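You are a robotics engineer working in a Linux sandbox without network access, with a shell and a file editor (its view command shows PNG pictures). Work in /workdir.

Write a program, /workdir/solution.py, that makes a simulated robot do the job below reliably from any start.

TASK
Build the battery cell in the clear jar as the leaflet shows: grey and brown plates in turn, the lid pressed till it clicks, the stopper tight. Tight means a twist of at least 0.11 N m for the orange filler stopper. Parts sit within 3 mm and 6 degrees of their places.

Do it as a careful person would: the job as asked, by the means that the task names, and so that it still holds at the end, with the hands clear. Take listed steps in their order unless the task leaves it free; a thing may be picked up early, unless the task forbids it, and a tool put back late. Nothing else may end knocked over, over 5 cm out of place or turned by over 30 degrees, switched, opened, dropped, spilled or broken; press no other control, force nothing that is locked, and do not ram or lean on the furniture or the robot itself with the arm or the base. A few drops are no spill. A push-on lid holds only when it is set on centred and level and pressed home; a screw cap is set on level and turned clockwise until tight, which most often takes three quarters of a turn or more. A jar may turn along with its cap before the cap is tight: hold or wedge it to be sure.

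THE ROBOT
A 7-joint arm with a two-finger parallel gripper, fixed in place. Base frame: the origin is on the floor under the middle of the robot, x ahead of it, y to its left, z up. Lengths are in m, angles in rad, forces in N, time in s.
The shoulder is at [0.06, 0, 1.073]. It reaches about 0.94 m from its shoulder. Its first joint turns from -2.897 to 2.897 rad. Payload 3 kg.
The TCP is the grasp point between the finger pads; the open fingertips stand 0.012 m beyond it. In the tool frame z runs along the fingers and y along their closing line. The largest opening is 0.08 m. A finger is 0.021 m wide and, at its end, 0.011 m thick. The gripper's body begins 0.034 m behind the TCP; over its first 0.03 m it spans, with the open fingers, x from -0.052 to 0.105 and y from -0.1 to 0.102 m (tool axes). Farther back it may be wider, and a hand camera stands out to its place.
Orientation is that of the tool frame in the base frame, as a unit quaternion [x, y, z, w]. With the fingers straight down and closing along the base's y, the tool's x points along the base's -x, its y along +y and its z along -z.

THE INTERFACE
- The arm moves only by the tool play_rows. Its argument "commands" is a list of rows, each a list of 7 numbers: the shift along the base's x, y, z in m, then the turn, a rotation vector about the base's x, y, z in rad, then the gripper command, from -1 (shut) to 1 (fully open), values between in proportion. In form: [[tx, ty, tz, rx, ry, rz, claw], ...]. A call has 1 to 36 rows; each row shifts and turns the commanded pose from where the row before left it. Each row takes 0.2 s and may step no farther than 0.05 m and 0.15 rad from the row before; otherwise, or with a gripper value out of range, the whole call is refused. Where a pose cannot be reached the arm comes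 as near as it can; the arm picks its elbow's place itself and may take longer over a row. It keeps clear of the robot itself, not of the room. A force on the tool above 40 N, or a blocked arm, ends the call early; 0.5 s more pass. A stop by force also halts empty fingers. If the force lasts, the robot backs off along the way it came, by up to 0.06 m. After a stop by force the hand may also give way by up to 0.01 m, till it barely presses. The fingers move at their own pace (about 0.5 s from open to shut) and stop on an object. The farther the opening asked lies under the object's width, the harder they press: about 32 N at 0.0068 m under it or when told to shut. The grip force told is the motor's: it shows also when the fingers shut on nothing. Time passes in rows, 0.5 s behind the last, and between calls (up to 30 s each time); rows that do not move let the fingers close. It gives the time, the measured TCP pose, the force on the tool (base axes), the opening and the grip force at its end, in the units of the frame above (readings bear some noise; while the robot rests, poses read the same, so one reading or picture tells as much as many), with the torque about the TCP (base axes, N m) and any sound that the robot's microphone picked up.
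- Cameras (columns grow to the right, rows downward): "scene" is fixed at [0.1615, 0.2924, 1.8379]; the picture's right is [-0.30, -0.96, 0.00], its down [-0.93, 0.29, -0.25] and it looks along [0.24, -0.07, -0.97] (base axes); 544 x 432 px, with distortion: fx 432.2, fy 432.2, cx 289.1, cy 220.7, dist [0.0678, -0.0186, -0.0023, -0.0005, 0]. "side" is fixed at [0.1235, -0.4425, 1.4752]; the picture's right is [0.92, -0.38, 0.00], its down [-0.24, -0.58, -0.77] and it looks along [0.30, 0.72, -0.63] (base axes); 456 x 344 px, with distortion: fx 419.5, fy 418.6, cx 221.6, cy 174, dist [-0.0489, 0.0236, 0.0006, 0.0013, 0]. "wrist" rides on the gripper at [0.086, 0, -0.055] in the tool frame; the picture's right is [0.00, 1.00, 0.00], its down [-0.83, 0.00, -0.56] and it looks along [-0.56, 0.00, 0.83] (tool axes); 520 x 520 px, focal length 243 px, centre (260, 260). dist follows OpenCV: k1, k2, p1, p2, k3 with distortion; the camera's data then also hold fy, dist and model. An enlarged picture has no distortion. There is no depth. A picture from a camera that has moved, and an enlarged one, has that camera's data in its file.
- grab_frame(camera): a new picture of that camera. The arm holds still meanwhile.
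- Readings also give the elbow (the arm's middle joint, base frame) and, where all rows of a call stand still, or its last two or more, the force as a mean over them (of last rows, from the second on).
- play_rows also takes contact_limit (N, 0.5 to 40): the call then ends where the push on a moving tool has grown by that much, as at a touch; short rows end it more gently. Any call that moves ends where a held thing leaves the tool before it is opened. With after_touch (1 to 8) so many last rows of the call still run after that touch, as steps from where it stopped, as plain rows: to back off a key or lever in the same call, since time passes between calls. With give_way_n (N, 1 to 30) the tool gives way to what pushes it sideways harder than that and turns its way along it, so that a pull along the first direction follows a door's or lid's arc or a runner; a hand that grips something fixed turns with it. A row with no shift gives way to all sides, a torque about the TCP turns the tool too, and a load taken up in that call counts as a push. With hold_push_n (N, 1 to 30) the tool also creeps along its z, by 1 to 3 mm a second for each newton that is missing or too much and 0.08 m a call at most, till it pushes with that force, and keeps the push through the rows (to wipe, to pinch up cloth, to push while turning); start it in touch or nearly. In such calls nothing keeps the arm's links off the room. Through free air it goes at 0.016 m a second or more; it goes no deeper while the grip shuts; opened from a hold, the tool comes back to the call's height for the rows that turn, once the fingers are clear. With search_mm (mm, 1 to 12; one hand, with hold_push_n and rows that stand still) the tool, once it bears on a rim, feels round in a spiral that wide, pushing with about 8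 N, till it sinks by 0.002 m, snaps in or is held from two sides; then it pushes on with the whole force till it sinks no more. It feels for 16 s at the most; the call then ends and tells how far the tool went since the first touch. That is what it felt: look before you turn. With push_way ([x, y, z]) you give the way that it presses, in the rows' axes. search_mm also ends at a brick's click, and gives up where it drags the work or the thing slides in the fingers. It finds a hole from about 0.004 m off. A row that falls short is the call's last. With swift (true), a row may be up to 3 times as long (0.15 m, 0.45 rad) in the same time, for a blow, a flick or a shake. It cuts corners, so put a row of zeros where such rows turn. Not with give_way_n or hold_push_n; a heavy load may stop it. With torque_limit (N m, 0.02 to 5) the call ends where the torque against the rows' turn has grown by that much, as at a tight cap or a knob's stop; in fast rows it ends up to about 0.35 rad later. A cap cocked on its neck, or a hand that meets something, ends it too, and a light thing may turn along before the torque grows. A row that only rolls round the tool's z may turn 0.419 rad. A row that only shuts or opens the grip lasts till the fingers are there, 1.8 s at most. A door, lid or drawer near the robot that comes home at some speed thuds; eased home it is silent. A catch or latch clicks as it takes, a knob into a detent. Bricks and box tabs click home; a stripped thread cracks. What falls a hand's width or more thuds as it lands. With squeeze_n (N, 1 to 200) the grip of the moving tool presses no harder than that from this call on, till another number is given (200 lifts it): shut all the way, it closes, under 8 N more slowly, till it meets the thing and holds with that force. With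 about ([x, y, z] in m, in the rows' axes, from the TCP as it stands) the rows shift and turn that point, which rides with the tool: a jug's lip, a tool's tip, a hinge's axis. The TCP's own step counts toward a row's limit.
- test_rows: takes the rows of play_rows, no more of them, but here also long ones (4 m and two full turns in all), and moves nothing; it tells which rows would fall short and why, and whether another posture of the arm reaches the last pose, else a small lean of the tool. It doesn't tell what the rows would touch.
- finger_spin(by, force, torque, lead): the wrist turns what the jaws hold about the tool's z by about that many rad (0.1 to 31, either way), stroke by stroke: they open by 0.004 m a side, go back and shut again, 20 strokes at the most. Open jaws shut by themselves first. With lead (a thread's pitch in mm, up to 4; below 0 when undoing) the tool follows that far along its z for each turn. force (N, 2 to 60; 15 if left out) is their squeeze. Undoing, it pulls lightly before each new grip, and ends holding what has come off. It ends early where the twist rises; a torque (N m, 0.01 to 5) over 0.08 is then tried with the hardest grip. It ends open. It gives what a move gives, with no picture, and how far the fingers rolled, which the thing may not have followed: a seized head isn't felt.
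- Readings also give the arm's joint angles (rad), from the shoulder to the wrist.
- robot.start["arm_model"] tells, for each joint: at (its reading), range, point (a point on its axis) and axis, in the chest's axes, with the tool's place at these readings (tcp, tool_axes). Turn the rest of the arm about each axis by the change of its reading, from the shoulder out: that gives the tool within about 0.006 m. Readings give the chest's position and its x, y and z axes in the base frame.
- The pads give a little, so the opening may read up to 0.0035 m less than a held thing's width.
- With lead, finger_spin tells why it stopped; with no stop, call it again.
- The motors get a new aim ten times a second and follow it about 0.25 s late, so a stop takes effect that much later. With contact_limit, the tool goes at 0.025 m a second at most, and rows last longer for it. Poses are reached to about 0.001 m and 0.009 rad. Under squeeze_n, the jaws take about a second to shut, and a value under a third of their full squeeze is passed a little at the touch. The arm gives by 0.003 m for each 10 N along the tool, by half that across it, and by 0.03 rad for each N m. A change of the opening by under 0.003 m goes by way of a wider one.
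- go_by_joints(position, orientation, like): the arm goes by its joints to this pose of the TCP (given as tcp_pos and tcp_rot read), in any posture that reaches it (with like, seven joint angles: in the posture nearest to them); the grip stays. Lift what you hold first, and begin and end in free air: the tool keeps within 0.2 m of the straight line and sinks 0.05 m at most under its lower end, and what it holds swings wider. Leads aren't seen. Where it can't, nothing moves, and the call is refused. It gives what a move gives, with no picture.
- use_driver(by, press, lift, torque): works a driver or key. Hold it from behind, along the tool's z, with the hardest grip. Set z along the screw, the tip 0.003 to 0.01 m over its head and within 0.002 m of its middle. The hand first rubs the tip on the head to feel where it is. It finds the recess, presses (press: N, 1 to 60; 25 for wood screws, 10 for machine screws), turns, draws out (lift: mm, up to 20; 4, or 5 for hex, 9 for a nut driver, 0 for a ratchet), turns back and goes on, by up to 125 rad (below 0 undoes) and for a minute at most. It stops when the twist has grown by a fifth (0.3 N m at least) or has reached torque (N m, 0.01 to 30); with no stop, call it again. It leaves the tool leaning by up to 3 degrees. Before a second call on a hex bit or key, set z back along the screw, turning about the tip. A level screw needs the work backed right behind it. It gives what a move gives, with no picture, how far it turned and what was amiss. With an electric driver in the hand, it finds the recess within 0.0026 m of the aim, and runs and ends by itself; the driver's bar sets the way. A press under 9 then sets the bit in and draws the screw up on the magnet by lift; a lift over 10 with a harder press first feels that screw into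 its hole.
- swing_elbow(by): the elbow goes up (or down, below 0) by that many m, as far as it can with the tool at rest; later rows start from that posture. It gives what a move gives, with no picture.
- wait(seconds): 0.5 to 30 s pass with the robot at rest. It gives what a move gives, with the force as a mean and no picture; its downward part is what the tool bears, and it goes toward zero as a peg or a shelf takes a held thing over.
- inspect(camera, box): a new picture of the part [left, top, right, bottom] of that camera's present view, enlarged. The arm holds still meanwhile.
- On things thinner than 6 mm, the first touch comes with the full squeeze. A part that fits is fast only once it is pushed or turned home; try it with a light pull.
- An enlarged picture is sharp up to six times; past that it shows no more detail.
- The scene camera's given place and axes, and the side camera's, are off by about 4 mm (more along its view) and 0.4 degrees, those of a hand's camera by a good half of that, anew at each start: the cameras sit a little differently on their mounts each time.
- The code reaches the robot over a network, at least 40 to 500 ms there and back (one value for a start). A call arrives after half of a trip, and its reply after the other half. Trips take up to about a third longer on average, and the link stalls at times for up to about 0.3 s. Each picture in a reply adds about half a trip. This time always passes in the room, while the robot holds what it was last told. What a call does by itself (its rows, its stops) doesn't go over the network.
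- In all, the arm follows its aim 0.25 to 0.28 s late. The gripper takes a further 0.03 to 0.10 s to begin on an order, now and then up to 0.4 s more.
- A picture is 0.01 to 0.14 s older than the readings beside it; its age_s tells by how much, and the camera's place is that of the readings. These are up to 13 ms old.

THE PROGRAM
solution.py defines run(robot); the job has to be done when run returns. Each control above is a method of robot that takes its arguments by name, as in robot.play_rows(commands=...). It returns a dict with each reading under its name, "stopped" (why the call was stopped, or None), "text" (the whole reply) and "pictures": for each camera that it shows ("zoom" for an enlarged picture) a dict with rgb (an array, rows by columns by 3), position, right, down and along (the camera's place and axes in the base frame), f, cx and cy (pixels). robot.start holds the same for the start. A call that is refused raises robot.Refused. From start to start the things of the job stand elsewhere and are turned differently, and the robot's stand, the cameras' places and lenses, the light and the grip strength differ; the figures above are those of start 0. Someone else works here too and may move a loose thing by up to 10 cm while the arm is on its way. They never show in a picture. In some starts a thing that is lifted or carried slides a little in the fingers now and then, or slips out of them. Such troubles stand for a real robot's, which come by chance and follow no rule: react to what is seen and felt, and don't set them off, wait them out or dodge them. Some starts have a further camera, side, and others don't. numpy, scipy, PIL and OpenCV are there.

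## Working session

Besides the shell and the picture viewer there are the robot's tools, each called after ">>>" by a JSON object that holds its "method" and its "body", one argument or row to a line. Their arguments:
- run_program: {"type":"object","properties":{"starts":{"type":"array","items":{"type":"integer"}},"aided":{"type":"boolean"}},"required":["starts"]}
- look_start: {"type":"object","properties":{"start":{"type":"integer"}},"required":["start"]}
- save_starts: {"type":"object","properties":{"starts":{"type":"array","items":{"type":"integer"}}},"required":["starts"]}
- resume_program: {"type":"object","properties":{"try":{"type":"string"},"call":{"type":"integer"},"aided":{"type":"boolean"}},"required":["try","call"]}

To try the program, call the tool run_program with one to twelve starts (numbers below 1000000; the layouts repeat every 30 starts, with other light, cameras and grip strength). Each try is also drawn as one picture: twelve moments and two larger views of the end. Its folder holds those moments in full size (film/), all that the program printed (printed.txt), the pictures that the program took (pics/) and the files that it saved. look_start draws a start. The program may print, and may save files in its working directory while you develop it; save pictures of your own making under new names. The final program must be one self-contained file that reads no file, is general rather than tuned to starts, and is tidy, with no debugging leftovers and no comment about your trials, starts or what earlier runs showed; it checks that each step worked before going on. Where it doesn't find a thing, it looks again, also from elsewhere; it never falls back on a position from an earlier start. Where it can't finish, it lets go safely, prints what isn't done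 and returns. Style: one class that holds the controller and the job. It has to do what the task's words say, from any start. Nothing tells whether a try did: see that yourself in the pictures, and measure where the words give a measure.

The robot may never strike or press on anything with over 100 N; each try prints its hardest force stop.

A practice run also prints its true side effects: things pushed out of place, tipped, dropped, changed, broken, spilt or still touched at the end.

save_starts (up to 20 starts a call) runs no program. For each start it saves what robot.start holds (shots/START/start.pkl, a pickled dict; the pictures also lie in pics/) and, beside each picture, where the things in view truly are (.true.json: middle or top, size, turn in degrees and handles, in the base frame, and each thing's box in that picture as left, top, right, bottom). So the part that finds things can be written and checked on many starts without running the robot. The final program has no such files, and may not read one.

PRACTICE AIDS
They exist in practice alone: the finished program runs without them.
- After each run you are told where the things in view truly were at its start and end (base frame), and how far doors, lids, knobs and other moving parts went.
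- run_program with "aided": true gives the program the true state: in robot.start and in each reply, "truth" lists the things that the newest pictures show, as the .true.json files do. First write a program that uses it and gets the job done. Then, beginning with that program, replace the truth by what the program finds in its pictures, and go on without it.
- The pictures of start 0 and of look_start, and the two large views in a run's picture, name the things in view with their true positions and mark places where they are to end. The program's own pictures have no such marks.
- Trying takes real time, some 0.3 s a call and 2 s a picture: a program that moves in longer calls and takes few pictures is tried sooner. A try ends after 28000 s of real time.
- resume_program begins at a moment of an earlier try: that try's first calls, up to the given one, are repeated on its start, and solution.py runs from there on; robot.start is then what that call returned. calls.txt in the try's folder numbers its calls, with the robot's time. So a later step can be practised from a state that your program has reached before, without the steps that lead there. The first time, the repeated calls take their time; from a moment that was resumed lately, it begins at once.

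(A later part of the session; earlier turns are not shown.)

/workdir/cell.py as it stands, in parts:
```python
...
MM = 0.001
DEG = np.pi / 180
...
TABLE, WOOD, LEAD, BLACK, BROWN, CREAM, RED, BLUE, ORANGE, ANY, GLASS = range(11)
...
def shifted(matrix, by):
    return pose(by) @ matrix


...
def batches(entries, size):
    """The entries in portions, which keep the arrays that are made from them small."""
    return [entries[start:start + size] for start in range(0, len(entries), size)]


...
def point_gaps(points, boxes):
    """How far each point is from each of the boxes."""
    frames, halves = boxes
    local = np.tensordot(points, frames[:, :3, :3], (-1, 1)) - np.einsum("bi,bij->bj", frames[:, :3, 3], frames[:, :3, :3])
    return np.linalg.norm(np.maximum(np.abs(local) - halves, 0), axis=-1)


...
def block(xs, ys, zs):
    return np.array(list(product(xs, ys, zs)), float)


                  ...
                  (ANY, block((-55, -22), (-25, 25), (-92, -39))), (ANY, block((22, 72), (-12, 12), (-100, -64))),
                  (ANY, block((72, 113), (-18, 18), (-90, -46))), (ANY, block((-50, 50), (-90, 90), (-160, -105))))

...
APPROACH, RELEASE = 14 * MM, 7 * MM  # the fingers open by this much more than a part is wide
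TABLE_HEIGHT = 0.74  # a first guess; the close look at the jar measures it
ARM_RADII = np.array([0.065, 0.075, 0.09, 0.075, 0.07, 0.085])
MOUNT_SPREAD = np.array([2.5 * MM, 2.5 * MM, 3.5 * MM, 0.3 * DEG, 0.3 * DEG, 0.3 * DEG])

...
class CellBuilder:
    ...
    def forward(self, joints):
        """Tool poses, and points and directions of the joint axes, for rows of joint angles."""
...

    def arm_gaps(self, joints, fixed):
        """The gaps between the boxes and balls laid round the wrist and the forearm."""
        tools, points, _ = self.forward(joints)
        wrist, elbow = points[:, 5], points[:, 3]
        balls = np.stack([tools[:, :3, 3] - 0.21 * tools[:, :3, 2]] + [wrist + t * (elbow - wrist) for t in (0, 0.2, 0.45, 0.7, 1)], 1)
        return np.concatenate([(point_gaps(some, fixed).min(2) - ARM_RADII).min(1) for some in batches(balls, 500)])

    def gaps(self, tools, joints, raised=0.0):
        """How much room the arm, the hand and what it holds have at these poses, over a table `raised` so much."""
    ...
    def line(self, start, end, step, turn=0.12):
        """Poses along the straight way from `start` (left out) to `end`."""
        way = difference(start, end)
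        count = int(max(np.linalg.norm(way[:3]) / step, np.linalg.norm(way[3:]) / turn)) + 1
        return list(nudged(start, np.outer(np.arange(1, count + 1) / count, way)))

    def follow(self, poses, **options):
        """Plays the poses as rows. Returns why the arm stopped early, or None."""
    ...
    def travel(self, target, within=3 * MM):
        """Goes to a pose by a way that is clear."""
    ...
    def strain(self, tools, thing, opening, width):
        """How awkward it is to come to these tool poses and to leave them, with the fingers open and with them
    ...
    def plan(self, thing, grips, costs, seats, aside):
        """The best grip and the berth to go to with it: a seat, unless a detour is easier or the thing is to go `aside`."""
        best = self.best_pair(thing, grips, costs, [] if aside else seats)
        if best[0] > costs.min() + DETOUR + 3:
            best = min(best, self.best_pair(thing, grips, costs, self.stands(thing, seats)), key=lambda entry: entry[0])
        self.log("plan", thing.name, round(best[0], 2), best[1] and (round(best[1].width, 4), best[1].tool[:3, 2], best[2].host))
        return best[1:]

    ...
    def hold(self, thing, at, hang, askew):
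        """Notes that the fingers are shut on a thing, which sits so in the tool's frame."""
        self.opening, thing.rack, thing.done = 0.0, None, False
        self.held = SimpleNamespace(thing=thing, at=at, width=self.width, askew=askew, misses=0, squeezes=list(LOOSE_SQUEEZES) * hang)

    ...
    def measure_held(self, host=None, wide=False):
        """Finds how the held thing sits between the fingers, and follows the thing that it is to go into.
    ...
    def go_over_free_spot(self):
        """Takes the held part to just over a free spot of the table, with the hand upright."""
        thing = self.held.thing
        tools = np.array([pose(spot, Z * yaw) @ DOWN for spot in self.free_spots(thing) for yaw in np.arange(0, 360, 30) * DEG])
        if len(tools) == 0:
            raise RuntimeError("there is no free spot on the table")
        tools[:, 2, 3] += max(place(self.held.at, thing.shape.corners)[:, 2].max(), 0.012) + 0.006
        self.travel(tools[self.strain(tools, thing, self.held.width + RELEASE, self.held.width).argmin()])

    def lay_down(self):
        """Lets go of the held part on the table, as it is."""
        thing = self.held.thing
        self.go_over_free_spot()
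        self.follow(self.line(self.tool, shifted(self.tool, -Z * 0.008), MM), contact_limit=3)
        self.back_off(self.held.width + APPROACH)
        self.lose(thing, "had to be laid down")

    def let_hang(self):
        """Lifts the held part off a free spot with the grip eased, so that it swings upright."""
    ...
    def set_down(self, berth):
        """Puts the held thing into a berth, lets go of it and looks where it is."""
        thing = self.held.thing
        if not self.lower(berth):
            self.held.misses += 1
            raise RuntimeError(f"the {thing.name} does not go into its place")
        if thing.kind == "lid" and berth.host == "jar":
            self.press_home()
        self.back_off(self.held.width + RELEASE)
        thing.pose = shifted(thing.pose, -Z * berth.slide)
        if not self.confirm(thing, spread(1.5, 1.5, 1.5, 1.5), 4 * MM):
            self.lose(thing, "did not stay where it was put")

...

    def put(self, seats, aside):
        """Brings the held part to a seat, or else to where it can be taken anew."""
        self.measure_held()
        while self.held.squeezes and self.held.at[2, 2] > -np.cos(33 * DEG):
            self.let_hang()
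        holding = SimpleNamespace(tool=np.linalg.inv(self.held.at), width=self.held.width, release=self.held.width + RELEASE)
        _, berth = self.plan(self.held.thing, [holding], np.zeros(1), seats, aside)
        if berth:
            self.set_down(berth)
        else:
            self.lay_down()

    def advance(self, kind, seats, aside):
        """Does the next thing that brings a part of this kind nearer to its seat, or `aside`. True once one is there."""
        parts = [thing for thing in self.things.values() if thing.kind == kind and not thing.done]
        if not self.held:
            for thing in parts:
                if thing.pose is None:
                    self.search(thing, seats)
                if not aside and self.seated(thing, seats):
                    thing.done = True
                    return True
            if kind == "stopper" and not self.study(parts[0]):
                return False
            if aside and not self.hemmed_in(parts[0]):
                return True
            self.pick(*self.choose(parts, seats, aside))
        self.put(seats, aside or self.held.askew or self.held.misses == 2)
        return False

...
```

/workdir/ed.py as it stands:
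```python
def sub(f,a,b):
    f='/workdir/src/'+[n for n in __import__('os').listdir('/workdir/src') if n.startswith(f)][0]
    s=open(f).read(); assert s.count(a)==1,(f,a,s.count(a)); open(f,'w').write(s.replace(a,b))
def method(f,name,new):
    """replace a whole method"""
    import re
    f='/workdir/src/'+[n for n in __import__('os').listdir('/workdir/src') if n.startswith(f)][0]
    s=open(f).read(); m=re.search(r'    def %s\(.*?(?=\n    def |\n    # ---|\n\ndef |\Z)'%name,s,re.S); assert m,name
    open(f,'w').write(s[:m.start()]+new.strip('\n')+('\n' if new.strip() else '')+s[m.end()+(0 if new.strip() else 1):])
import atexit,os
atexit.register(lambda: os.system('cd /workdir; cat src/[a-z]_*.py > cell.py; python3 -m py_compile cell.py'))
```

```bash
cd /workdir; cat > /tmp/e.py <<'E'
from ed import *
sub('b','''                  (ANY, block((72, 113), (-18, 18), (-90, -46))), (ANY, block((-50, 50), (-90, 90), (-160, -105))))''',
'''                  (ANY, block((72, 113), (-18, 18), (-90, -46))), (ANY, block((-50, 50), (-90, 90), (-160, -105))),
                  (ANY, block((-60, -33), (-60, 60), (-105, -65))))''')
sub('b','''ARM_RADII = np.array([0.065, 0.075, 0.09, 0.075, 0.07, 0.085])
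''','''# Balls round the arm: back along the tool and radius; back along the forearm, out along the wrist's axis and radius.
WRIST_BALLS = np.array([(180, 62), (240, 60)]) * MM
FOREARM_BALLS = np.array([(0, 5, 68), (0, 80, 62), (60, 85, 52), (120, 70, 52), (180, 35, 65), (250, 0, 72), (360, 0, 100)]) * MM
''')
method('c','arm_gaps','''    def arm_gaps(self, joints, fixed):
        """The gaps between the boxes and the balls laid round the wrist and the forearm."""
        tools, points, axes = self.forward(joints)
        balls = np.concatenate([tools[:, None, :3, 3] - WRIST_BALLS[:, :1] * tools[:, None, :3, 2],
                                points[:, 5:6] + (FOREARM_BALLS[:, :2] * [-1, 1]) @ axes[:, 4:6]], 1)
        radii = np.r_[WRIST_BALLS[:, -1], FOREARM_BALLS[:, -1]]
        return np.concatenate([(point_gaps(some, fixed).min(2) - radii).min(1) for some in batches(balls, 500)])
''')
sub('f','''        self.travel(tools[self.strain(tools, thing, self.held.width + RELEASE, self.held.width).argmin()])
''','''        target = tools[self.strain(tools, thing, self.held.width + RELEASE, self.held.width).argmin()]
        self.travel(shifted(target, Z * 0.02))
        self.follow(self.line(self.tool, target, 2 * MM), contact_limit=3)
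''')
sub('f','askew=askew, misses=0,','askew=askew, tries=0,')
sub('f','''            self.held.misses += 1
''','')
method('f','put','''    def put(self, seats, aside):
        """Brings the held part to a seat. If that fails twice, to where it can be taken anew; in the end it is just laid down."""
        self.measure_held()
        while self.held.squeezes and self.held.at[2, 2] > -np.cos(33 * DEG):
            self.let_hang()
        self.held.tries += 1
        holding = SimpleNamespace(tool=np.linalg.inv(self.held.at), width=self.held.width, release=self.held.width + RELEASE)
        _, berth = self.plan(self.held.thing, [holding], np.zeros(1), seats, aside or self.held.askew or self.held.tries > 2)
        if berth and self.held.tries <= 4:
            self.set_down(berth)
        else:
            self.lay_down()
''')
sub('f','self.put(seats, aside or self.held.askew or self.held.misses == 2)','self.put(seats, aside)')
E
python3 - < /tmp/e.py; cat fall.py; cat reg.py | head -40
```

```text
"""fallen poses recorded in runs: feasibility of grips"""
from off import *
def fallen(pats):
    for f in sorted(sum([glob.glob(f'runs/{p}_start*/log.txt') for p in pats],[])):
        run=f.split('/')[1]; L=open(f).read().split('\n'); seen=[]
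        for i,l in enumerate(L):
            m=re.match(r'\[(\d+)\|\d+\] plan (\w+ plate \d|\w+ strap|lid) ',l)
            if not m or not os.path.exists(f'runs/{run}/v{int(m[1])+1}.pkl'): continue
            st=pickle.load(open(f'runs/{run}/v{int(m[1])+1}.pkl','rb'))['state']; T=st['things'][m[2]][1]
            if T is None or st['held'] or T[2,2]>.99 or any(np.abs(T-U).max()<.1 and np.abs(T-U)[:3,3].max()<.01 for U in seen): continue
            seen.append(T)
            if place(T,SHAPES[st['things'][m[2]][0]].corners)[:,2].min()>st['table']-.006: yield run,int(m[1])+1,m[2]
def describe(g):
    return f"w{g.width*1e3:.0f} c{(g.centre*1e3).round().astype(int).tolist()} a{g.take[:3,2].round(1).tolist()}{' hang' if g.hang else ''}"
def scene_at(run,n):
    c=blank(int(run.split('start')[1])); c.chart_table([restore(c,f"runs/{run}/v{k}.pkl") for k in (3,4,5)]); restore(c,f'runs/{run}/v{n}.pkl')
    c.work=c.bearing(c.things['jar'].pose[:3,3]); return c
if __name__=='__main__':
    for run,n,name in fallen(os.environ.get('RUNS','018 020 024 025 026').split()):
        c=scene_at(run,n); t=c.things[name]; grips,costs=c.takes(t); k=costs.argmin()
        print(run,n,name,(c.middle(t)*1e3).round(),'up',t.pose[2,:3].round(2),np.isfinite(costs).sum(),round(costs[k],1),describe(grips[k]) if np.isfinite(costs[k]) else '',flush=True)
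"""regression of recorded searches: python3 - < reg.py with env PART=0/1"""
from off import *
import time
def cases(pats):
    for f in sorted(sum([glob.glob(f'runs/{p}_start*/log.txt') for p in pats],[])):
        run=f.split('/')[1]; L=open(f).read().split('\n'); started=False; seen=[]; 
        for i,l in enumerate(L):
            if ' plan ' in l: started=True
            m=re.match(r'\[(\d+)\|\d+\] (?:find|recognise) (.*?) (True|\[)',l)
            if m and started and 'rack' not in m[2] and ' False' not in l and (not seen or seen[-1][0]!=int(m[1])):
                n,name=int(m[1]),m[2]; seen.append((n,))
                # truth: state at the last confirm before the next grip
                T=None
                for j in range(i,len(L)):
                    g=re.match(r'\[(\d+)\|\d+\] grip '+name,L[j])
                    if g: T=pickle.load(open(f'runs/{run}/v{g[1]}.pkl','rb'))['state']['things'][name][1]; break
                if (run,name)==('025_start44','grey plate 2'): T=6
                if (run,name)==('025_start45','brown plate 3'): T=5
                if T is not None: yield run,n,name,T
def check(run,n,name,T,verbose=False):
    c=blank(int(run.split('start')[1])); V=[restore(c,f'runs/{run}/v{k}.pkl') for k in (n-2,n-1,n)]
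    if verbose: c.log=lambda *w: print(*w)
    t=c.things[name]
    if isinstance(T,int): T=c.where(STEPS[T][1][0])
    mid=place(T,t.shape.middle[None])[0]; close=t.pose is not None
    if close and np.linalg.norm(c.middle(t)-mid)>.06: near=(c.middle(t),.06); want=None
    else: near=(mid+[.01,.01,0],.06 if close else .2); want=T
    ok=c.locate(t,V,near,[t.pose] if close else [])
    if want is None: return 'ok' if not ok else 'FALSE'
    if not ok: return 'MISSED'+('c' if close else 'f')
    P,Q=place(t.pose,t.shape.corners),place(T,t.shape.corners); e=cdist(P,Q).min(1).max()/MM
    return 'ok' if e<(5 if close else 12) or (not close and np.linalg.norm(c.middle(t)-mid)<.04) else f'OFF{"c" if close else "f"}{e:.0f}'
if __name__=='__main__':
    part=int(os.environ['PART']); out=[]
    for k,(run,n,name,T) in enumerate(cases(os.environ.get('RUNS','018 020 023 024 025').split())):
        if k%2==part and (name!='stopper' or k%3==0):
            r=check(run,n,name,T); out.append(r)
            if r!='ok': print(run,n,name,r,flush=True)
    print(out.count('ok'),'of',len(out))
```

```bash
cd /workdir; cat src/a_geo.py src/b_models.py src/c_init.py
```

```text
"""Builds the battery cell: nine plates in turn, two straps, the lid and the filler stopper.

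Every thing on the table has a model made of convex pieces. The models are searched for by
colour, fitted to the edges in the wrist camera's pictures, and used to plan grasps and paths
that keep clear of everything else. Poses are 4 x 4 matrices in the base frame, in metres;
the models are written in millimetres, with the origin in the middle of the underside.
"""
from itertools import product
from types import SimpleNamespace

import cv2
import numpy as np
from scipy.spatial import ConvexHull
from scipy.spatial.distance import cdist
from scipy.spatial.transform import Rotation

MM = 0.001
DEG = np.pi / 180
X, Y, Z = np.eye(3)
DOWN = np.diag([-1.0, 1.0, -1.0, 1.0])

TABLE, WOOD, LEAD, BLACK, BROWN, CREAM, RED, BLUE, ORANGE, ANY, GLASS = range(11)
SIGHTS = np.array([(np.sqrt(1 - z * z) * np.cos(2.39996 * i), np.sqrt(1 - z * z) * np.sin(2.39996 * i), z)
                   for i, z in enumerate(np.linspace(-0.995, 0.995, 200))])


def pose(at=(0, 0, 0), turn=(0, 0, 0)):
    matrix = np.eye(4)
    matrix[:3, :3] = Rotation.from_rotvec(turn).as_matrix()
    matrix[:3, 3] = at
    return matrix


def shifted(matrix, by):
    return pose(by) @ matrix


def place(matrix, points):
    return points @ np.swapaxes(matrix[..., :3, :3], -1, -2) + matrix[..., None, :3, 3]


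def lowest(shape, poses):
    """The height of a shape's lowest point, for one pose of it or many."""
    return (poses[..., 2, :3].astype(np.float32) @ shape.corners.T.astype(np.float32)).min(-1) + poses[..., 2, 3]


def difference(start, end):
    """The shift and the turn, in base axes, that lead from one pose to another."""
    turn = end[..., :3, :3] @ np.swapaxes(start[..., :3, :3], -1, -2)
    return np.concatenate([end[..., :3, 3] - start[..., :3, 3], Rotation.from_matrix(turn).as_rotvec()], -1)


def nudged(matrix, step, pivot=(0, 0, 0)):
    """The pose after a step (shift, turn) in base axes; it turns about its own point `pivot`."""
    moved = np.broadcast_to(matrix, step.shape[:-1] + (4, 4)).copy()
    moved[..., :3, :3] = Rotation.from_rotvec(step[..., 3:]).as_matrix() @ matrix[..., :3, :3]
    moved[..., :3, 3] += step[..., :3] + (matrix[..., :3, :3] - moved[..., :3, :3]) @ np.asarray(pivot, float)
    return moved


def spread(shift, height, tilt, turn):
    """How far off a pose may be: sideways and in height (mm), in tilt and in turn (degrees)."""
    return np.array([shift * MM, shift * MM, height * MM, tilt * DEG, tilt * DEG, turn * DEG])


def unit(vectors):
    return vectors / np.maximum(np.linalg.norm(vectors, axis=-1, keepdims=True), 1e-12)


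def batches(entries, size):
    """The entries in portions, which keep the arrays that are made from them small."""
    return [entries[start:start + size] for start in range(0, len(entries), size)]


def fittest(points, scores, radius, count):
    """Which entries score best, each counting less the more of the better ones lie within `radius` of it."""
    order = np.argsort(-scores)[:2500]
    crowd = np.tril(np.vstack([cdist(some, points[order]) < radius for some in batches(points[order], 500)])).sum(1)
    return order[np.argsort(-scores[order] * np.exp(-2 * crowd / count))[:count]]


def box_gaps(poses, halves, other_poses, other_halves):
    """How far apart pairs of boxes are at least, by the axis that separates them best."""
    turn = np.swapaxes(poses[:, :3, :3], 1, 2) @ other_poses[:, :3, :3]
    offset = np.einsum("nij,ni->nj", poses[:, :3, :3], other_poses[:, :3, 3] - poses[:, :3, 3])
    own, other = np.broadcast_to(np.eye(3), turn.shape), np.swapaxes(turn, 1, 2)
    axes = unit(np.concatenate([own, other, np.cross(own[:, :, None], other[:, None]).reshape(-1, 9, 3) + 1e-9], 1))
    return (np.abs(axes @ offset[..., None]) - np.abs(axes) @ halves[..., None]
            - np.abs(axes @ turn) @ other_halves[..., None]).max((1, 2))


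def boxes_of(shape, poses, keep=slice(None)):
    """The poses and half sizes of a shape's boxes, for one pose of it or many."""
    middles, halves = shape.boxes[keep, 0], shape.boxes[keep, 1]
    frames = np.repeat(poses[..., None, :, :], len(middles), -3)
    frames[..., :3, 3] = place(poses, middles)
    return frames, halves


def point_gaps(points, boxes):
    """How far each point is from each of the boxes."""
    frames, halves = boxes
    local = np.tensordot(points, frames[:, :3, :3], (-1, 1)) - np.einsum("bi,bij->bj", frames[:, :3, 3], frames[:, :3, :3])
    return np.linalg.norm(np.maximum(np.abs(local) - halves, 0), axis=-1)


def gaps_between(moving, fixed):
    """For each pose of the moving boxes, the least gap to the fixed ones (up to 0.05 m)."""
    (frames, halves), (fixed_frames, fixed_halves) = moving, fixed
    gaps = np.full(len(frames), 0.05)
    for some in batches(np.arange(len(frames)), 100):
        rough = point_gaps(frames[some, :, :3, 3], fixed) - np.linalg.norm(halves, axis=1)[:, None]
        n, a, b = np.nonzero(rough < 0.05)
        exact = box_gaps(frames[some[n], a], halves[a], fixed_frames[b], fixed_halves[b])
        np.minimum.at(gaps, some[n], np.maximum(exact, rough[n, a, b]))
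    return gaps


def block(xs, ys, zs):
    return np.array(list(product(xs, ys, zs)), float)


def drum(radius, zs, x=0.0):
    angles = np.arange(0, 360, 15) * DEG
    return np.array([(x + r * np.cos(a), r * np.sin(a), z)
                     for r, z in zip(np.broadcast_to(radius, len(zs)), zs) for a in angles])


def cast(shape, eye, rays, through_glass=False):
    """For rays from one point, in the shape's frame: 1 / depth (0 for a miss) and the face hit."""
    gap = shape.planes[:, 3] - shape.planes[:, :3] @ eye
    gap[np.abs(gap) < 1e-9] = 1e-9
    nearness = (shape.planes[:, :3] / gap[:, None]).astype(np.float32) @ rays.T.astype(np.float32)
    best, face = np.zeros(len(rays), np.float32), np.zeros(len(rays), int)
    for faces in shape.pieces:
        front, back = faces[gap[faces] < 0], faces[gap[faces] > 0]
        if len(front) == 0 or (through_glass and shape.colours[faces[0]] == GLASS):
            continue
        entry = nearness[front].min(0)
        hit = np.flatnonzero(entry > np.maximum(nearness[back].max(0), best))
        best[hit] = entry[hit]
        face[hit] = front[nearness[front][:, hit].argmin(0)]
    return best, face


def make_shape(*solids):
    """A model from convex solids, each given as (colour, corner points in mm)."""
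    planes, colours, pieces, edges, triangles, boxes = [], [], [], [], [], []
    for colour, corners in solids:
        corners = np.asarray(corners, float) * MM
        hull = ConvexHull(corners)
        faces, face_of = np.unique(np.round(hull.equations, 6) + 0.0, axis=0, return_inverse=True)
        pieces.append(len(planes) + np.arange(len(faces)))
        planes.extend(faces * [1, 1, 1, -1])
        colours.extend([colour] * len(faces))
        low, high = corners.min(0), corners.max(0)
        if min(high - low) > 0.5 * MM and (colour == GLASS or solids[0][0] != GLASS):
            boxes.append([(low + high) / 2, (high - low) / 2])
        if colour == GLASS:
            continue
        for i, simplex in enumerate(hull.simplices):
            triangles.append((corners[simplex], hull.equations[i, :3], colour))
            for k, j in enumerate(hull.neighbors[i]):
                a, b = corners[np.delete(simplex, k)]
                if j > i and face_of[i] != face_of[j] and np.linalg.norm(b - a) > 0.9 * MM:
                    edges.append((a, b, hull.equations[i, :3], hull.equations[j, :3]))
    corners = np.vstack([points for _, points in solids]) * MM
    middle = (corners.min(0) + corners.max(0)) / 2
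    shape = SimpleNamespace(planes=np.array(planes), colours=np.array(colours), pieces=pieces, solids=solids,
                            boxes=np.array(boxes), corners=corners[ConvexHull(corners).vertices], middle=middle,
                            radius=np.linalg.norm(corners - middle, axis=1).max())
    shape.edges = np.array([(a + t * (b - a), unit(b - a), left, right) for a, b, left, right in edges
                            for n in [int(np.linalg.norm(b - a) / min(shape.radius / 16, 5 * MM)) + 1]
                            for t in (np.arange(n) + 0.5) / n]).reshape(-1, 4, 3)
    shape.spots, shape.spot_colours, shape.spot_areas = surface_spots(shape, triangles)
    return shape


def surface_spots(shape, triangles, count=500):
    """Points strewn over a shape, their colours, and the area each shows towards each of SIGHTS."""
    corners, normals, colours = (np.array(column) for column in zip(*triangles))
    areas = np.linalg.norm(np.cross(corners[:, 1] - corners[:, 0], corners[:, 2] - corners[:, 0]), axis=1) / 2
    areas *= (colours != ANY) * np.where(np.isin(colours, (RED, BLUE)), 3, 1)
    if not areas.any():
        return None, None, None
    chosen = np.searchsorted(np.cumsum(areas), (np.arange(count) + 0.5) / count * areas.sum())
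    a, b = np.sqrt(np.arange(count) * 0.7548777 % 1), np.arange(count) * 0.5698403 % 1
    spots = np.einsum("kn,nkd->nd", [1 - a, a * (1 - b), a * b], corners[chosen])
    shown = np.array([np.maximum(normals[chosen] @ sight, 0) * (nearness < 1.0003) * (shape.colours[face] == colours[chosen])
                      for sight in SIGHTS for nearness, face in [cast(shape, sight, spots - sight, shape.colours[0] == GLASS)]])
    seen = shown.max(0) > 0.3
    return spots[seen].astype(np.float32), colours[chosen][seen], (shown[:, seen] * areas.sum() / count).astype(np.float32)


def plate_shape(colour):
    solids = [(colour, block((-40, 40), (-2, 2), (0, 68))), (colour, block((18, 32), (-2, 2), (68, 95)))]
    if colour == BROWN:
        solids += [(CREAM, block((-40, 40), (side * 2, side * 2.03), (0, 52))) for side in (-1, 1)]
    return make_shape(*solids)


def rack_shape(slots):
    return make_shape((WOOD, block((-55, 55), (-20 * slots - 5, 20 * slots + 5), (0, 26))))


def strap_shape(length, colour):
    return make_shape((LEAD, block((-11, 11), (-length / 2, length / 2), (0, 12))),
                      (LEAD, drum((6.3, 6.3, 5), (12, 34.5, 36))), (colour, drum(4.8, (36, 36.1))))


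def jar_shape():
    ribs = [(ANY, np.vstack([block(xs, (y - 1.4, y + 1.4), (8, 70)), block(xs, (y - 0.35, y + 0.35), [77])]))
            for xs in ((-41, -35), (35, 41)) for y in range(-36, 37, 8)]
    labels = [(colour, block(xs, (-42.35, -42.3), (45.8, 65.8))) for colour, xs in ((BLUE, (-35, -15)), (RED, (15, 35)))]
    return make_shape((GLASS, block((-45, 45), (-42, 42), (0, 80))), *ribs, *labels)


def lid_shape():
    prints = [solid for colour, side in ((BLUE, -1), (RED, 1)) for solid in (
        (colour, drum(11.5, (41, 41.1), 25 * side)), (ANY, drum(7.6, (41.1, 41.2), 25 * side)),
        (colour, block((21 * side, 39 * side), (-37, -19), (41, 41.1))))]
    return make_shape((BLACK, block((-48, 48), (-45, 45), (0, 41))), (BLACK, drum(11.8, (41, 55))), *prints)


SHAPES = {
    "base": make_shape((WOOD, block((-75, 75), (-70, 70), (0, 11))), (WOOD, block((-62, 62), (-58, 58), (11, 33))),
                       (GLASS, block((-46, 46), (-43, 43), (12, 92)))),
    "jar": jar_shape(),
    "grey rack": rack_shape(5),
    "brown rack": rack_shape(4),
    "grey plate": plate_shape(LEAD),
    "brown plate": plate_shape(BROWN),
    "long strap": strap_shape(73, BLUE),
    "short strap": strap_shape(57, RED),
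    "lid": lid_shape(),
    "stopper": make_shape((ORANGE, drum((6.1, 7.1, 7.1), (0, 1, 9.1))), (ORANGE, drum((14.15, 14.15, 7), (9.1, 26.3, 28.3)))),
    "leaflet": make_shape((CREAM, block((-215, 215), (0, 3), (0, 305)))),
    "rest": make_shape((WOOD, block((-30, 30), (-30, 30), (0, 15))), (ANY, drum(7.3, (15, 15.1)))),
}
FINGER = make_shape((ANY, block((-9, 9), (0, 12), (-6, 12))), (ANY, block((-10.5, 10.5), (4, 19), (-13, -6))),
                    (ANY, block((-11, 11), (8, 26), (-34, -13))))
FINGER_HULL = make_shape(*FINGER.solids, (ANY, block((-10.5, 10.5), (0, 8), (-34, -6))))  # its hollow side can pinch too
HAND = make_shape((ANY, block((-22, 22), (-103, 103), (-55, -33))), (ANY, block((-33, 33), (-105, 105), (-105, -55))),
                  (ANY, block((-55, -22), (-25, 25), (-92, -39))), (ANY, block((22, 72), (-12, 12), (-100, -64))),
                  (ANY, block((72, 113), (-18, 18), (-90, -46))), (ANY, block((-50, 50), (-90, 90), (-160, -105))),
                  (ANY, block((-60, -33), (-60, 60), (-105, -65))))

# Tint (red over green, blue over green, brightness; as logarithms, against the table's) of each colour.
PALETTE = [(np.float32(mean), 1 / np.float32(scatter)) for mean, scatter in (
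    ((0.02, -0.012, -0.25), (0.03, 0.022, 0.4)),  # table
    ((0.365, -0.475, -0.45), (0.035, 0.055, 0.35)),  # wood
    ((0.135, -0.1, -0.65), (0.03, 0.025, 0.45)),  # lead
    ((0.12, -0.08, -1.25), (0.028, 0.024, 0.38)),  # black
    ((0.48, -0.33, -1.25), (0.05, 0.04, 0.35)),  # brown
    ((0.185, -0.21, -0.15), (0.035, 0.028, 0.33)),  # cream
    ((1.2, -0.21, -0.55), (0.22, 0.06, 0.3)),  # red
    ((-0.27, 0.38, -0.52), (0.1, 0.1, 0.3)),  # blue
    ((0.76, -0.88, -0.42), (0.06, 0.12, 0.3)))]  # orange
CRUISE = 0.09  # longer ways keep above all that stands this high, known or not
HOVER = 0.075  # the hand first stops this far before a grasp
APPROACH, RELEASE = 14 * MM, 7 * MM  # the fingers open by this much more than a part is wide
TABLE_HEIGHT = 0.74  # a first guess; the close look at the jar measures it
# Balls round the arm: back along the tool and radius; back along the forearm, out along the wrist's axis and radius.
WRIST_BALLS = np.array([(180, 62), (240, 60)]) * MM
FOREARM_BALLS = np.array([(0, 5, 68), (0, 80, 62), (60, 85, 52), (120, 70, 52), (180, 35, 65), (250, 0, 72), (360, 0, 100)]) * MM
MOUNT_SPREAD = np.array([2.5 * MM, 2.5 * MM, 3.5 * MM, 0.3 * DEG, 0.3 * DEG, 0.3 * DEG])

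# How a thing can rest on the table, as turns from upright.
RESTS = {kind: [(0, 0, 0)] for kind in SHAPES}
RESTS["leaflet"] = [X * -30.4 * DEG]
RESTS["stopper"] += [X * 90 * DEG, X * 180 * DEG]
RESTS["lid"] += [X * 180 * DEG]
RESTS["long strap"] = RESTS["short strap"] = [(0, 0, 0), Y * 90 * DEG]
RESTS["grey plate"] = RESTS["brown plate"] = [X * 90 * DEG, X * -90 * DEG]
# How a part may be set down to be taken anew. An overturned lid is righted by way of its side.
STANDS = {kind: rests[:2] for kind, rests in RESTS.items()}
STANDS["lid"] = [axis * 90 * DEG for axis in (0 * X, X, Y, -X, -Y)]


def grip(centre, closing, lean, width, approach=-Z, floor=None, back=0.0, twist=0, room=APPROACH, feel=0.0, hang=False, cost=0.0):
    """The two ways, in a part's frame, to shut along `closing` on `centre` (mm), leaning about that line.
    `take` is the tool's pose as it shuts, `tool` its pose as it carries the part.

    With a `floor` the fingertips stay just above it; with `feel` they then feel their way on by so many mm.
    With a `twist` the hand comes turned by so many degrees, and the part may turn into line as the fingers shut.
    With `hang` the part is to swing upright between the fingers afterwards."""
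< truncated lines 287-325 >
..., way, lean, 12.6, np.cross(way, Z) * side, back=6, hang=True, cost=3)]
OVERTURNED_LID_GRIPS = [g for wall, lean in product((X, Y, -X, -Y), (0, 25, -25, 35, -35, 45, -45))
                        for g in grip(wall * (46, 43, 0) + np.cross(Z, wall) * lean / 3.5 + 3 * Z, wall, lean, 4.5, Z, cost=3)]
SPARE_GRIPS = {
    "grey plate": FALLEN_PLATE_GRIPS, "brown plate": FALLEN_PLATE_GRIPS,
    "long strap": FALLEN_STRAP_GRIPS, "short strap": FALLEN_STRAP_GRIPS, "lid": OVERTURNED_LID_GRIPS,
    "stopper": [g for way, lean, (twist, room) in product(ROUND, range(-135, 136, 15), ((0, 8), (-20, 12), (20, 12)))
                for g in grip((0, 0, 18), way, lean, 28.6, back=7, twist=twist, room=room * MM, cost=3)] + [
        g for way, side, twist in product(ROUND, (1, -1), (-15, 0, 15))
        for g in grip((0, 0, 14), Z, 0, 28.3, way * side, back=4, twist=twist, cost=3)],
}


def berths(host, at, turn, depth, symmetry=1, slides=(0,)):
    """Where a part goes: its place (mm) and turn (degrees) in the frame of the thing that takes it, from how
    high above that place (mm) this thing already guides it, and how far (mm) it may be left to slide by itself."""
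    return [SimpleNamespace(host=host, at=pose((at + slide * Z) * MM, Z * (turn + 360 * k / symmetry) * DEG),
                            depth=(depth - slide) * MM, slide=slide * MM, cost=slide / 4)
            for slide in slides for k in range(symmetry)]


# The parts in the leaflet's order, each with its seats. The plates go from the back slot to the front one.
STEPS = [(("grey plate", "brown plate")[k % 2], berths("jar", (0, 32 - 8 * k, 8), (180, 0)[k % 2], 69, slides=(0, 10, 20, 30)))
         for k in range(9)] + [
    ("long strap", berths("jar", (-25, 0, 97), 0, 7, 2)), ("short strap", berths("jar", (25, 0, 97), 0, 7, 2)),
    ("lid", berths("jar", (0, 0, 74), 0, 22)), ("stopper", berths("lid", (0, 0, 53.5), 0, 4, 24))]
JAR_SLOTS = [berth for y in range(-32, 33, 8) for berth in berths("jar", (0, y, 8), 0, 69, 2)]
CENTRE_OF_PLATE = SHAPES["grey plate"].middle[None]
ATTEMPTS, COLLISIONS = 16, 4  # the job is given up after so many tries at one step, or collisions in all
TWIST, PITCH = 0.16, 3  # the stopper is turned until this torque (N m); its thread's pitch (mm)
STOPPER_WIDTH = 28.6 * MM
SPIN_START = -1.7  # the last joint's angle from which it has room for whole strokes
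SCREWED_DOWN = 49 * MM  # a tight stopper stands no higher over the lid's rim
LOOSE_SQUEEZES = (10, 7, 5, 4)  # N: enough to hold a part, too little to keep it from swinging
AWKWARD = 5  # a grip that strains more is avoided if there is another way
DETOUR = 6  # the cost of setting a part down to take it anew, as against the strain of a grip


class CellBuilder:
    """Controls the arm and does the job. A step that goes wrong raises RuntimeError."""

    def __init__(self, robot):
        self.robot = robot
        self.random = np.random.default_rng(0)
        self.things = {}
        self.held = None
        self.sounds = ""
        self.collisions = 0
        self.table = TABLE_HEIGHT
        self.table_shade = self.chart = None
        self.mount_error = np.eye(4)
        self.opening = 0.08
        self.note(robot.start)
        self.wrist = self.view_of(robot.start["pictures"]["wrist"])
        self.mount = np.linalg.inv(self.tool) @ self.wrist.given
        arm = robot.start["arm_model"]
        chest = pose(robot.start["chest position"])
        chest[:3, :3] = np.transpose(robot.start["chest axes"])
        self.joint_points = place(chest, np.array(arm["point"]))
        self.joint_axes = unit(np.array(arm["axis"]) @ chest[:3, :3].T)
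        self.joint_zero = np.array(arm["at"])
        self.joint_range = np.transpose(arm["range"]) + [[0.08], [-0.08]]
        self.joint_range[0, 3] = 0.7
        self.tool_zero = self.tool
        self.shoulder = self.joint_points[0]
        self.work = self.bearing(self.tool[:3, 3])

    def placed(self):
        """The things whose places are known."""
        return [thing for thing in self.things.values() if thing.pose is not None]

    def add(self, name, kind, at=None):
        self.things[name] = SimpleNamespace(name=name, kind=kind, shape=SHAPES[kind], pose=at, last=None, losses=0, rack=None, done=False)
        return self.things[name]

    def middle(self, thing):
        return place(thing.pose, thing.shape.middle[None])[0]

    def where(self, berth):
        return self.things[berth.host].pose @ berth.at

    def lose(self, thing, why):
        """Gives up a thing's pose, so that it will be searched for, and ends the step."""
        thing.last, thing.pose = self.middle(thing), None
        thing.losses += 1
        raise RuntimeError(f"the {thing.name} {why}")

    # ------------------------------------------------------------------ the arm

    def note(self, reply):
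        """Takes over the readings of a reply."""
        self.tool = pose(reply["tcp_pos"], Rotation.from_quat(reply["tcp_rot"]).as_rotvec())
        self.width, self.joints = reply["width"], np.array(reply["joint angles"])
        self.force = np.array(reply.get("mean force") or reply["force"])
        self.sounds += str(reply.get("heard") or "")
        self.collisions += "passed its limit" in str(reply.get("stopped"))
        if self.held:
            self.held.thing.pose = self.tool @ self.held.at
            if self.width < self.held.width - min(5 * MM, self.held.width / 2) or "left the tool" in str(reply["stopped"]):
                thing, self.held = self.held.thing, None
                self.lose(thing, "slipped out of the fingers")
        return reply

    def forward(self, joints):
        """Tool poses, and points and directions of the joint axes, for rows of joint angles."""
        motion = np.tile(np.eye(4), (len(joints), 1, 1))
        points, axes = [], []
        for point, axis, angle in zip(self.joint_points, self.joint_axes, (joints - self.joint_zero).T):
            points.append(motion[:, :3, :3] @ point + motion[:, :3, 3])
            axes.append(motion[:, :3, :3] @ axis)
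            motion = motion @ nudged(np.eye(4), np.outer(angle, np.r_[0, 0, 0, axis]), point)
        return motion @ self.tool_zero, np.stack(points, 1), np.stack(axes, 1)

    def inverse(self, tools):
        """Joint angles with the elbow up for tool poses, and whether they reach them."""
        away = tools[:, :3, 3] - 0.2 * tools[:, :3, 2] - self.shoulder
        joints = np.tile([0, 0.3, 0, 2.0, 0, 0.9, 0], (len(tools), 1))
        joints[:, 0] = np.arctan2(away[:, 1], away[:, 0])
        twist = Rotation.from_matrix(np.swapaxes(self.forward(joints)[0][:, :3, :3], 1, 2) @ tools[:, :3, :3]).as_quat()
        seam = self.joint_range[:, 6].mean() - np.pi
        joints[:, 6] = (2 * np.arctan2(twist[:, 2], twist[:, 3]) - seam) % (2 * np.pi) + seam
        for pull in np.linspace(0.5, -0.2, 36).clip(0):
            joints = joints.clip(*self.joint_range)
            reached, points, axes = self.forward(joints)
            error = difference(reached, tools)
            slopes = np.concatenate([np.cross(axes, reached[:, None, :3, 3] - points), 0.3 * axes], 2)
            drift = -pull * joints * [0, 0, 0.5, 0, 0.15, 0, 0]
            wanted = error * [1, 1, 1, 0.3, 0.3, 0.3] - np.einsum("nj,njd->nd", drift, slopes)
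            gram = np.swapaxes(slopes, 1, 2) @ slopes + (1e-4 + 2e-3 * pull) * np.eye(6)
            step = drift + (slopes @ np.linalg.solve(gram, wanted[..., None]))[..., 0]
            joints = joints + step / np.maximum(np.abs(step).max(1, keepdims=True) / 0.4, 1)
        return joints.clip(*self.joint_range), np.all(np.abs(error) < np.repeat([0.5 * MM, 0.2 * DEG], 3), axis=1)

    def hand_things(self, tool, width, finger=FINGER):
        places = [tool @ pose(turn=Z * turn) @ pose(Y * width / 2) for turn in (0, np.pi)]
        return [SimpleNamespace(shape=finger, pose=at) for at in places] + [SimpleNamespace(shape=HAND, pose=tool)]

    def obstacles(self, but=()):
        """The boxes of all known things, without the table."""
        boxes = [boxes_of(thing.shape, thing.pose) for thing in self.placed() if all(thing is not other for other in but)]
        boxes.append((pose(-9 * Z)[None], np.zeros((1, 3))))
        return tuple(np.concatenate(column) for column in zip(*boxes))

    def table_box(self, raised=0.0):
        return pose(Z * (self.table + raised - 0.1))[None], np.array([[2, 2, 0.1]])

    def hand_gaps(self, tools, width, fixed):
        parts = self.hand_things(tools, width, FINGER_HULL)
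        return np.min([gaps_between(boxes_of(part.shape, part.pose), fixed) for part in parts], axis=0)

    def arm_gaps(self, joints, fixed):
        """The gaps between the boxes and the balls laid round the wrist and the forearm."""
        tools, points, axes = self.forward(joints)
        balls = np.concatenate([tools[:, None, :3, 3] - WRIST_BALLS[:, :1] * tools[:, None, :3, 2],
                                points[:, 5:6] + (FOREARM_BALLS[:, :2] * [-1, 1]) @ axes[:, 4:6]], 1)
        radii = np.r_[WRIST_BALLS[:, -1], FOREARM_BALLS[:, -1]]
        return np.concatenate([(point_gaps(some, fixed).min(2) - radii).min(1) for some in batches(balls, 500)])

    def gaps(self, tools, joints, raised=0.0):
        """How much room the arm, the hand and what it holds have at these poses, over a table `raised` so much."""
        carried = [self.held.thing] if self.held else []
        fixed = tuple(np.concatenate(pair) for pair in zip(self.obstacles(carried), self.table_box(raised)))
        room = np.minimum(self.hand_gaps(tools, max(self.width, self.opening), fixed), self.arm_gaps(joints, fixed))
        for thing in carried:
            room = np.minimum(room, gaps_between(boxes_of(thing.shape, tools @ self.held.at), fixed))
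        return room

    def line(self, start, end, step, turn=0.12):
        """Poses along the straight way from `start` (left out) to `end`."""
        way = difference(start, end)
        count = int(max(np.linalg.norm(way[:3]) / step, np.linalg.norm(way[3:]) / turn)) + 1
        return list(nudged(start, np.outer(np.arange(1, count + 1) / count, way)))

    def follow(self, poses, **options):
        """Plays the poses as rows. Returns why the arm stopped early, or None."""
        claw = self.opening / 0.04 - 1
        while poses:
            part, poses = poses[:30], poses[30:]
            part = self.line(self.tool, part[0], 0.048, 0.145) + part[1:]
            rows = [[*step, claw] for step in difference(np.array([self.tool] + part[:-1]), np.array(part)).tolist()]
            if not poses:
                rows.append([0, 0, 0, 0, 0, 0, claw])
            reply = self.note(self.robot.play_rows(commands=rows, **options))
            if reply["stopped"]:
                return reply["stopped"]
        return None

    def off(self, target):
        """How far the tool is from a pose, a turn counting as at 0.1 m."""
        return np.linalg.norm(difference(self.tool, target) * [1, 1, 1, 0.1, 0.1, 0.1])

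    def move(self, target, step=0.03, within=3 * MM, **options):
        """A straight move through free air."""
        for _ in range(3):
            stopped = self.follow(self.line(self.tool, target, step), **options)
            if stopped:
                raise RuntimeError(f"the hand met something ({stopped})")
            if self.off(target) < within:
                return
        if self.off(target) > 4 * MM:
            raise RuntimeError("the arm falls short of its aim")

    def set_opening(self, opening):
        self.opening = float(np.clip(opening, 0, 0.08))
        self.note(self.robot.play_rows(commands=[[0, 0, 0, 0, 0, 0, self.opening / 0.04 - 1]], squeeze_n=200))

    def squeeze(self, force, rows=5):
        """Holds on with no more than this force from now on."""
        self.note(self.robot.play_rows(commands=[[0, 0, 0, 0, 0, 0, -1]] * rows, squeeze_n=force))

    def route(self, target, margin):
        """The lowest way up, across and down to a pose that keeps `margin` from everything, or None."""
        ends = np.array([self.tool, target])
        end_joints, reachable = self.inverse(ends)
        if not reachable[1]:
            return None
        end_joints[0] = self.joints
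        least = np.minimum(self.gaps(ends, end_joints) - 2 * MM, margin)
        inwards = unit((self.shoulder - ends[:, :3, 3]) * [1, 1, 0])
        for rise in (None, 0, 0.02, 0.04, 0.07, 0.1, 0.15, 0.2, 0.3):
            tops, top_joints = ends.copy(), end_joints.copy()
            for k in (0, 1) if rise is not None else ():
                lift = Z * (ends[:, 2, 3].max() + rise - ends[k, 2, 3])
                tries = np.array([shifted(ends[k], lift + inwards[k] * pull) for pull in (0, 0.02, 0.05, 0.1, 0.15)])
                joints, reachable = self.inverse(tries)
                if reachable.any() and lift[2] > MM:
                    tops[k], top_joints[k] = tries[reachable.argmax()], joints[reachable.argmax()]
            sweep = np.linspace(*top_joints, 200)
            across = self.forward(sweep)[0]
            across[:, :3, 3] += np.linspace(*(tops - across[[0, -1]])[:, :3, 3], 200)
            steps = difference(across[:-1], across[1:])
            effort = np.cumsum(np.maximum(np.linalg.norm(steps[:, :3], axis=1) / 0.036, np.linalg.norm(steps[:, 3:], axis=1) / 0.11))
            up, down = self.line(ends[0], tops[0], 0.012), self.line(tops[1], target, 0.012)
            local = rise is None and np.linalg.norm(difference(*ends)[:3]) < 0.06
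            if (self.gaps(across[::4], sweep[::4], 0 if local else CRUISE).min() >= (min(least) if local else margin)
                    and self.gaps(np.array(up), np.linspace(end_joints[0], top_joints[0], len(up))).min() >= least[0]
                    and self.gaps(np.array(down), np.linspace(top_joints[1], end_joints[1], len(down))).min() >= least[1]):
                rows = list(across[1:][np.flatnonzero(np.diff(effort.astype(int)))]) + [tops[1]]
                return self.line(ends[0], tops[0], 0.036) + rows + self.line(tops[1], target, 0.03)
        return None

    def travel(self, target, within=3 * MM):
        """Goes to a pose by a way that is clear."""
        if abs(self.joints[2]) > 0.5 and abs(self.inverse(self.tool[None])[0][0, 2]) < 0.25:
            self.note(self.robot.swing_elbow(by=0.2))
        poses = self.route(target, 0.025) or self.route(target, 0.01)
        if poses is None:
            raise RuntimeError("there is no clear way")
        stopped = self.follow(poses)
        if stopped:
            raise RuntimeError(f"the hand met something ({stopped})")
        if self.off(target) > 0.01:
            self.note(self.robot.go_by_joints(position=target[:3, 3].tolist(), like=self.inverse(target[None])[0][0].tolist(),
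                                              orientation=Rotation.from_matrix(target[:3, :3]).as_quat().tolist()))
        if self.off(target) > within:
            self.move(target, within=within)
```

```bash
cd /workdir; sed -n 92,140p src/b_models.py
```

```text
    With a `floor` the fingertips stay just above it; with `feel` they then feel their way on by so many mm.
    With a `twist` the hand comes turned by so many degrees, and the part may turn into line as the fingers shut.
    With `hang` the part is to swing upright between the fingers afterwards."""
    def tool(at, side, ahead):
        matrix = pose(at * MM)
        matrix[:3, :3] = np.column_stack([np.cross(side, ahead), side, ahead])
        return matrix

    centre, ahead = np.array(centre, float), Rotation.from_rotvec(closing * lean * DEG).apply(approach)
    at = centre - back * ahead
    if floor is not None:
        at -= approach * (at @ approach + floor + 1.5 + 12 * np.cos(lean * DEG) + 9 * abs(np.sin(lean * DEG)))
    return [SimpleNamespace(take=tool(at, side, ahead) @ pose(turn=Z * twist * DEG), twist=twist * DEG, feel=approach * feel * MM,
                            tool=tool(centre + 8 * Z, side, -Z) if hang else tool(at, side, ahead), centre=centre * MM,
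                            width=width * MM, opening=min(width * MM + room, 0.08), release=min((width + 3) * MM + RELEASE, 0.08),
                            hang=hang, cost=cost + (lean / 60) ** 2)
            for side in (closing, -closing)]


ROUND = [np.array([np.cos(angle), np.sin(angle), 0]) for angle in np.arange(0, 180, 15) * DEG]
PLATE_GRIPS = [g for lean in range(-90, 91, 15) for g in grip((25, 0, 88), X, lean, 14)]
STRAP_GRIPS = [g for lean in range(-30, 31, 10) for g in grip((0, 0, 6), X, lean, 22, floor=0, cost=2)] + [
    g for way, lean in product(ROUND, range(-45, 46, 15)) for g in grip((0, 0, 25), way, lean, 12.6, floor=13)]
GRIPS = {
    "grey plate": PLATE_GRIPS, "brown plate": PLATE_GRIPS, "long strap": STRAP_GRIPS, "short strap": STRAP_GRIPS,
    "lid": [g for way, lean in product(ROUND, range(-50, 51, 10)) for g in grip((0, 0, 48), way, lean, 23.6, floor=40.5)],
    "stopper": [g for way, lean in product(ROUND, range(-130, 131, 10)) for g in grip((0, 0, 18), way, lean, 28.6, back=3.5)],
}

# Less certain grips, for parts that have fallen over or lie where the usual grips don't reach them.
FALLEN_PLATE_GRIPS = [
    *(g for side, (lean, cost) in product((1, -1), ((0, 9), (25, 7), (40, 6), (-25, 9), (-40, 9)))
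      for g in grip((25, 0, 79.5), X, side * lean, 14, -side * Y, floor=-1.5, feel=4, hang=True, cost=cost)),
    *(g for face, x, lean in product((Y, -Y), (0, -15), (0, -25, 25))
      for g in grip((x, 0, 34), Z, lean, 68, face, floor=-1.5, feel=4, cost=6)),
    *(g for y, lean in product((-5, 5), range(-60, 61, 20)) for g in grip((25, y, 88), X, lean, 14, cost=4)),
    *(g for x, z, inwards, span in ((25, 88, 0, 75), (-5, 62, -15, 45), (-33, 62, -45, 60), (33, 34, 105, 30), (-33, 34, -90, 45),
                                    (33, 7, 135, 60), (-33, 7, -135, 60), (0, 7, 180, 45))
      for lean in range(-span, span + 1, 15)
      for g in grip((x, 0, z), Y, lean, 4, pose(turn=Y * inwards * DEG)[:3, :3] @ -Z, room=10 * MM, cost=4))]
FALLEN_STRAP_GRIPS = [g for way, side, lean in product(ROUND, (1, -1), range(-30, 46, 15))
                      for g in grip((0, 0, 27), way, lean, 12.6, np.cross(way, Z) * side, back=6, hang=True, cost=3)]
OVERTURNED_LID_GRIPS = [g for wall, lean in product((X, Y, -X, -Y), (0, 25, -25, 35, -35, 45, -45))
                        for g in grip(wall * (46, 43, 0) + np.cross(Z, wall) * lean / 3.5 + 3 * Z, wall, lean, 4.5, Z, cost=3)]
SPARE_GRIPS = {
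    "grey plate": FALLEN_PLATE_GRIPS, "brown plate": FALLEN_PLATE_GRIPS,
    "long strap": FALLEN_STRAP_GRIPS, "short strap": FALLEN_STRAP_GRIPS, "lid": OVERTURNED_LID_GRIPS,
    "stopper": [g for way, lean, (twist, room) in product(ROUND, range(-135, 136, 15), ((0, 8), (-20, 12), (20, 12)))
                for g in grip((0, 0, 18), way, lean, 28.6, back=7, twist=twist, room=room * MM, cost=3)] + [
```

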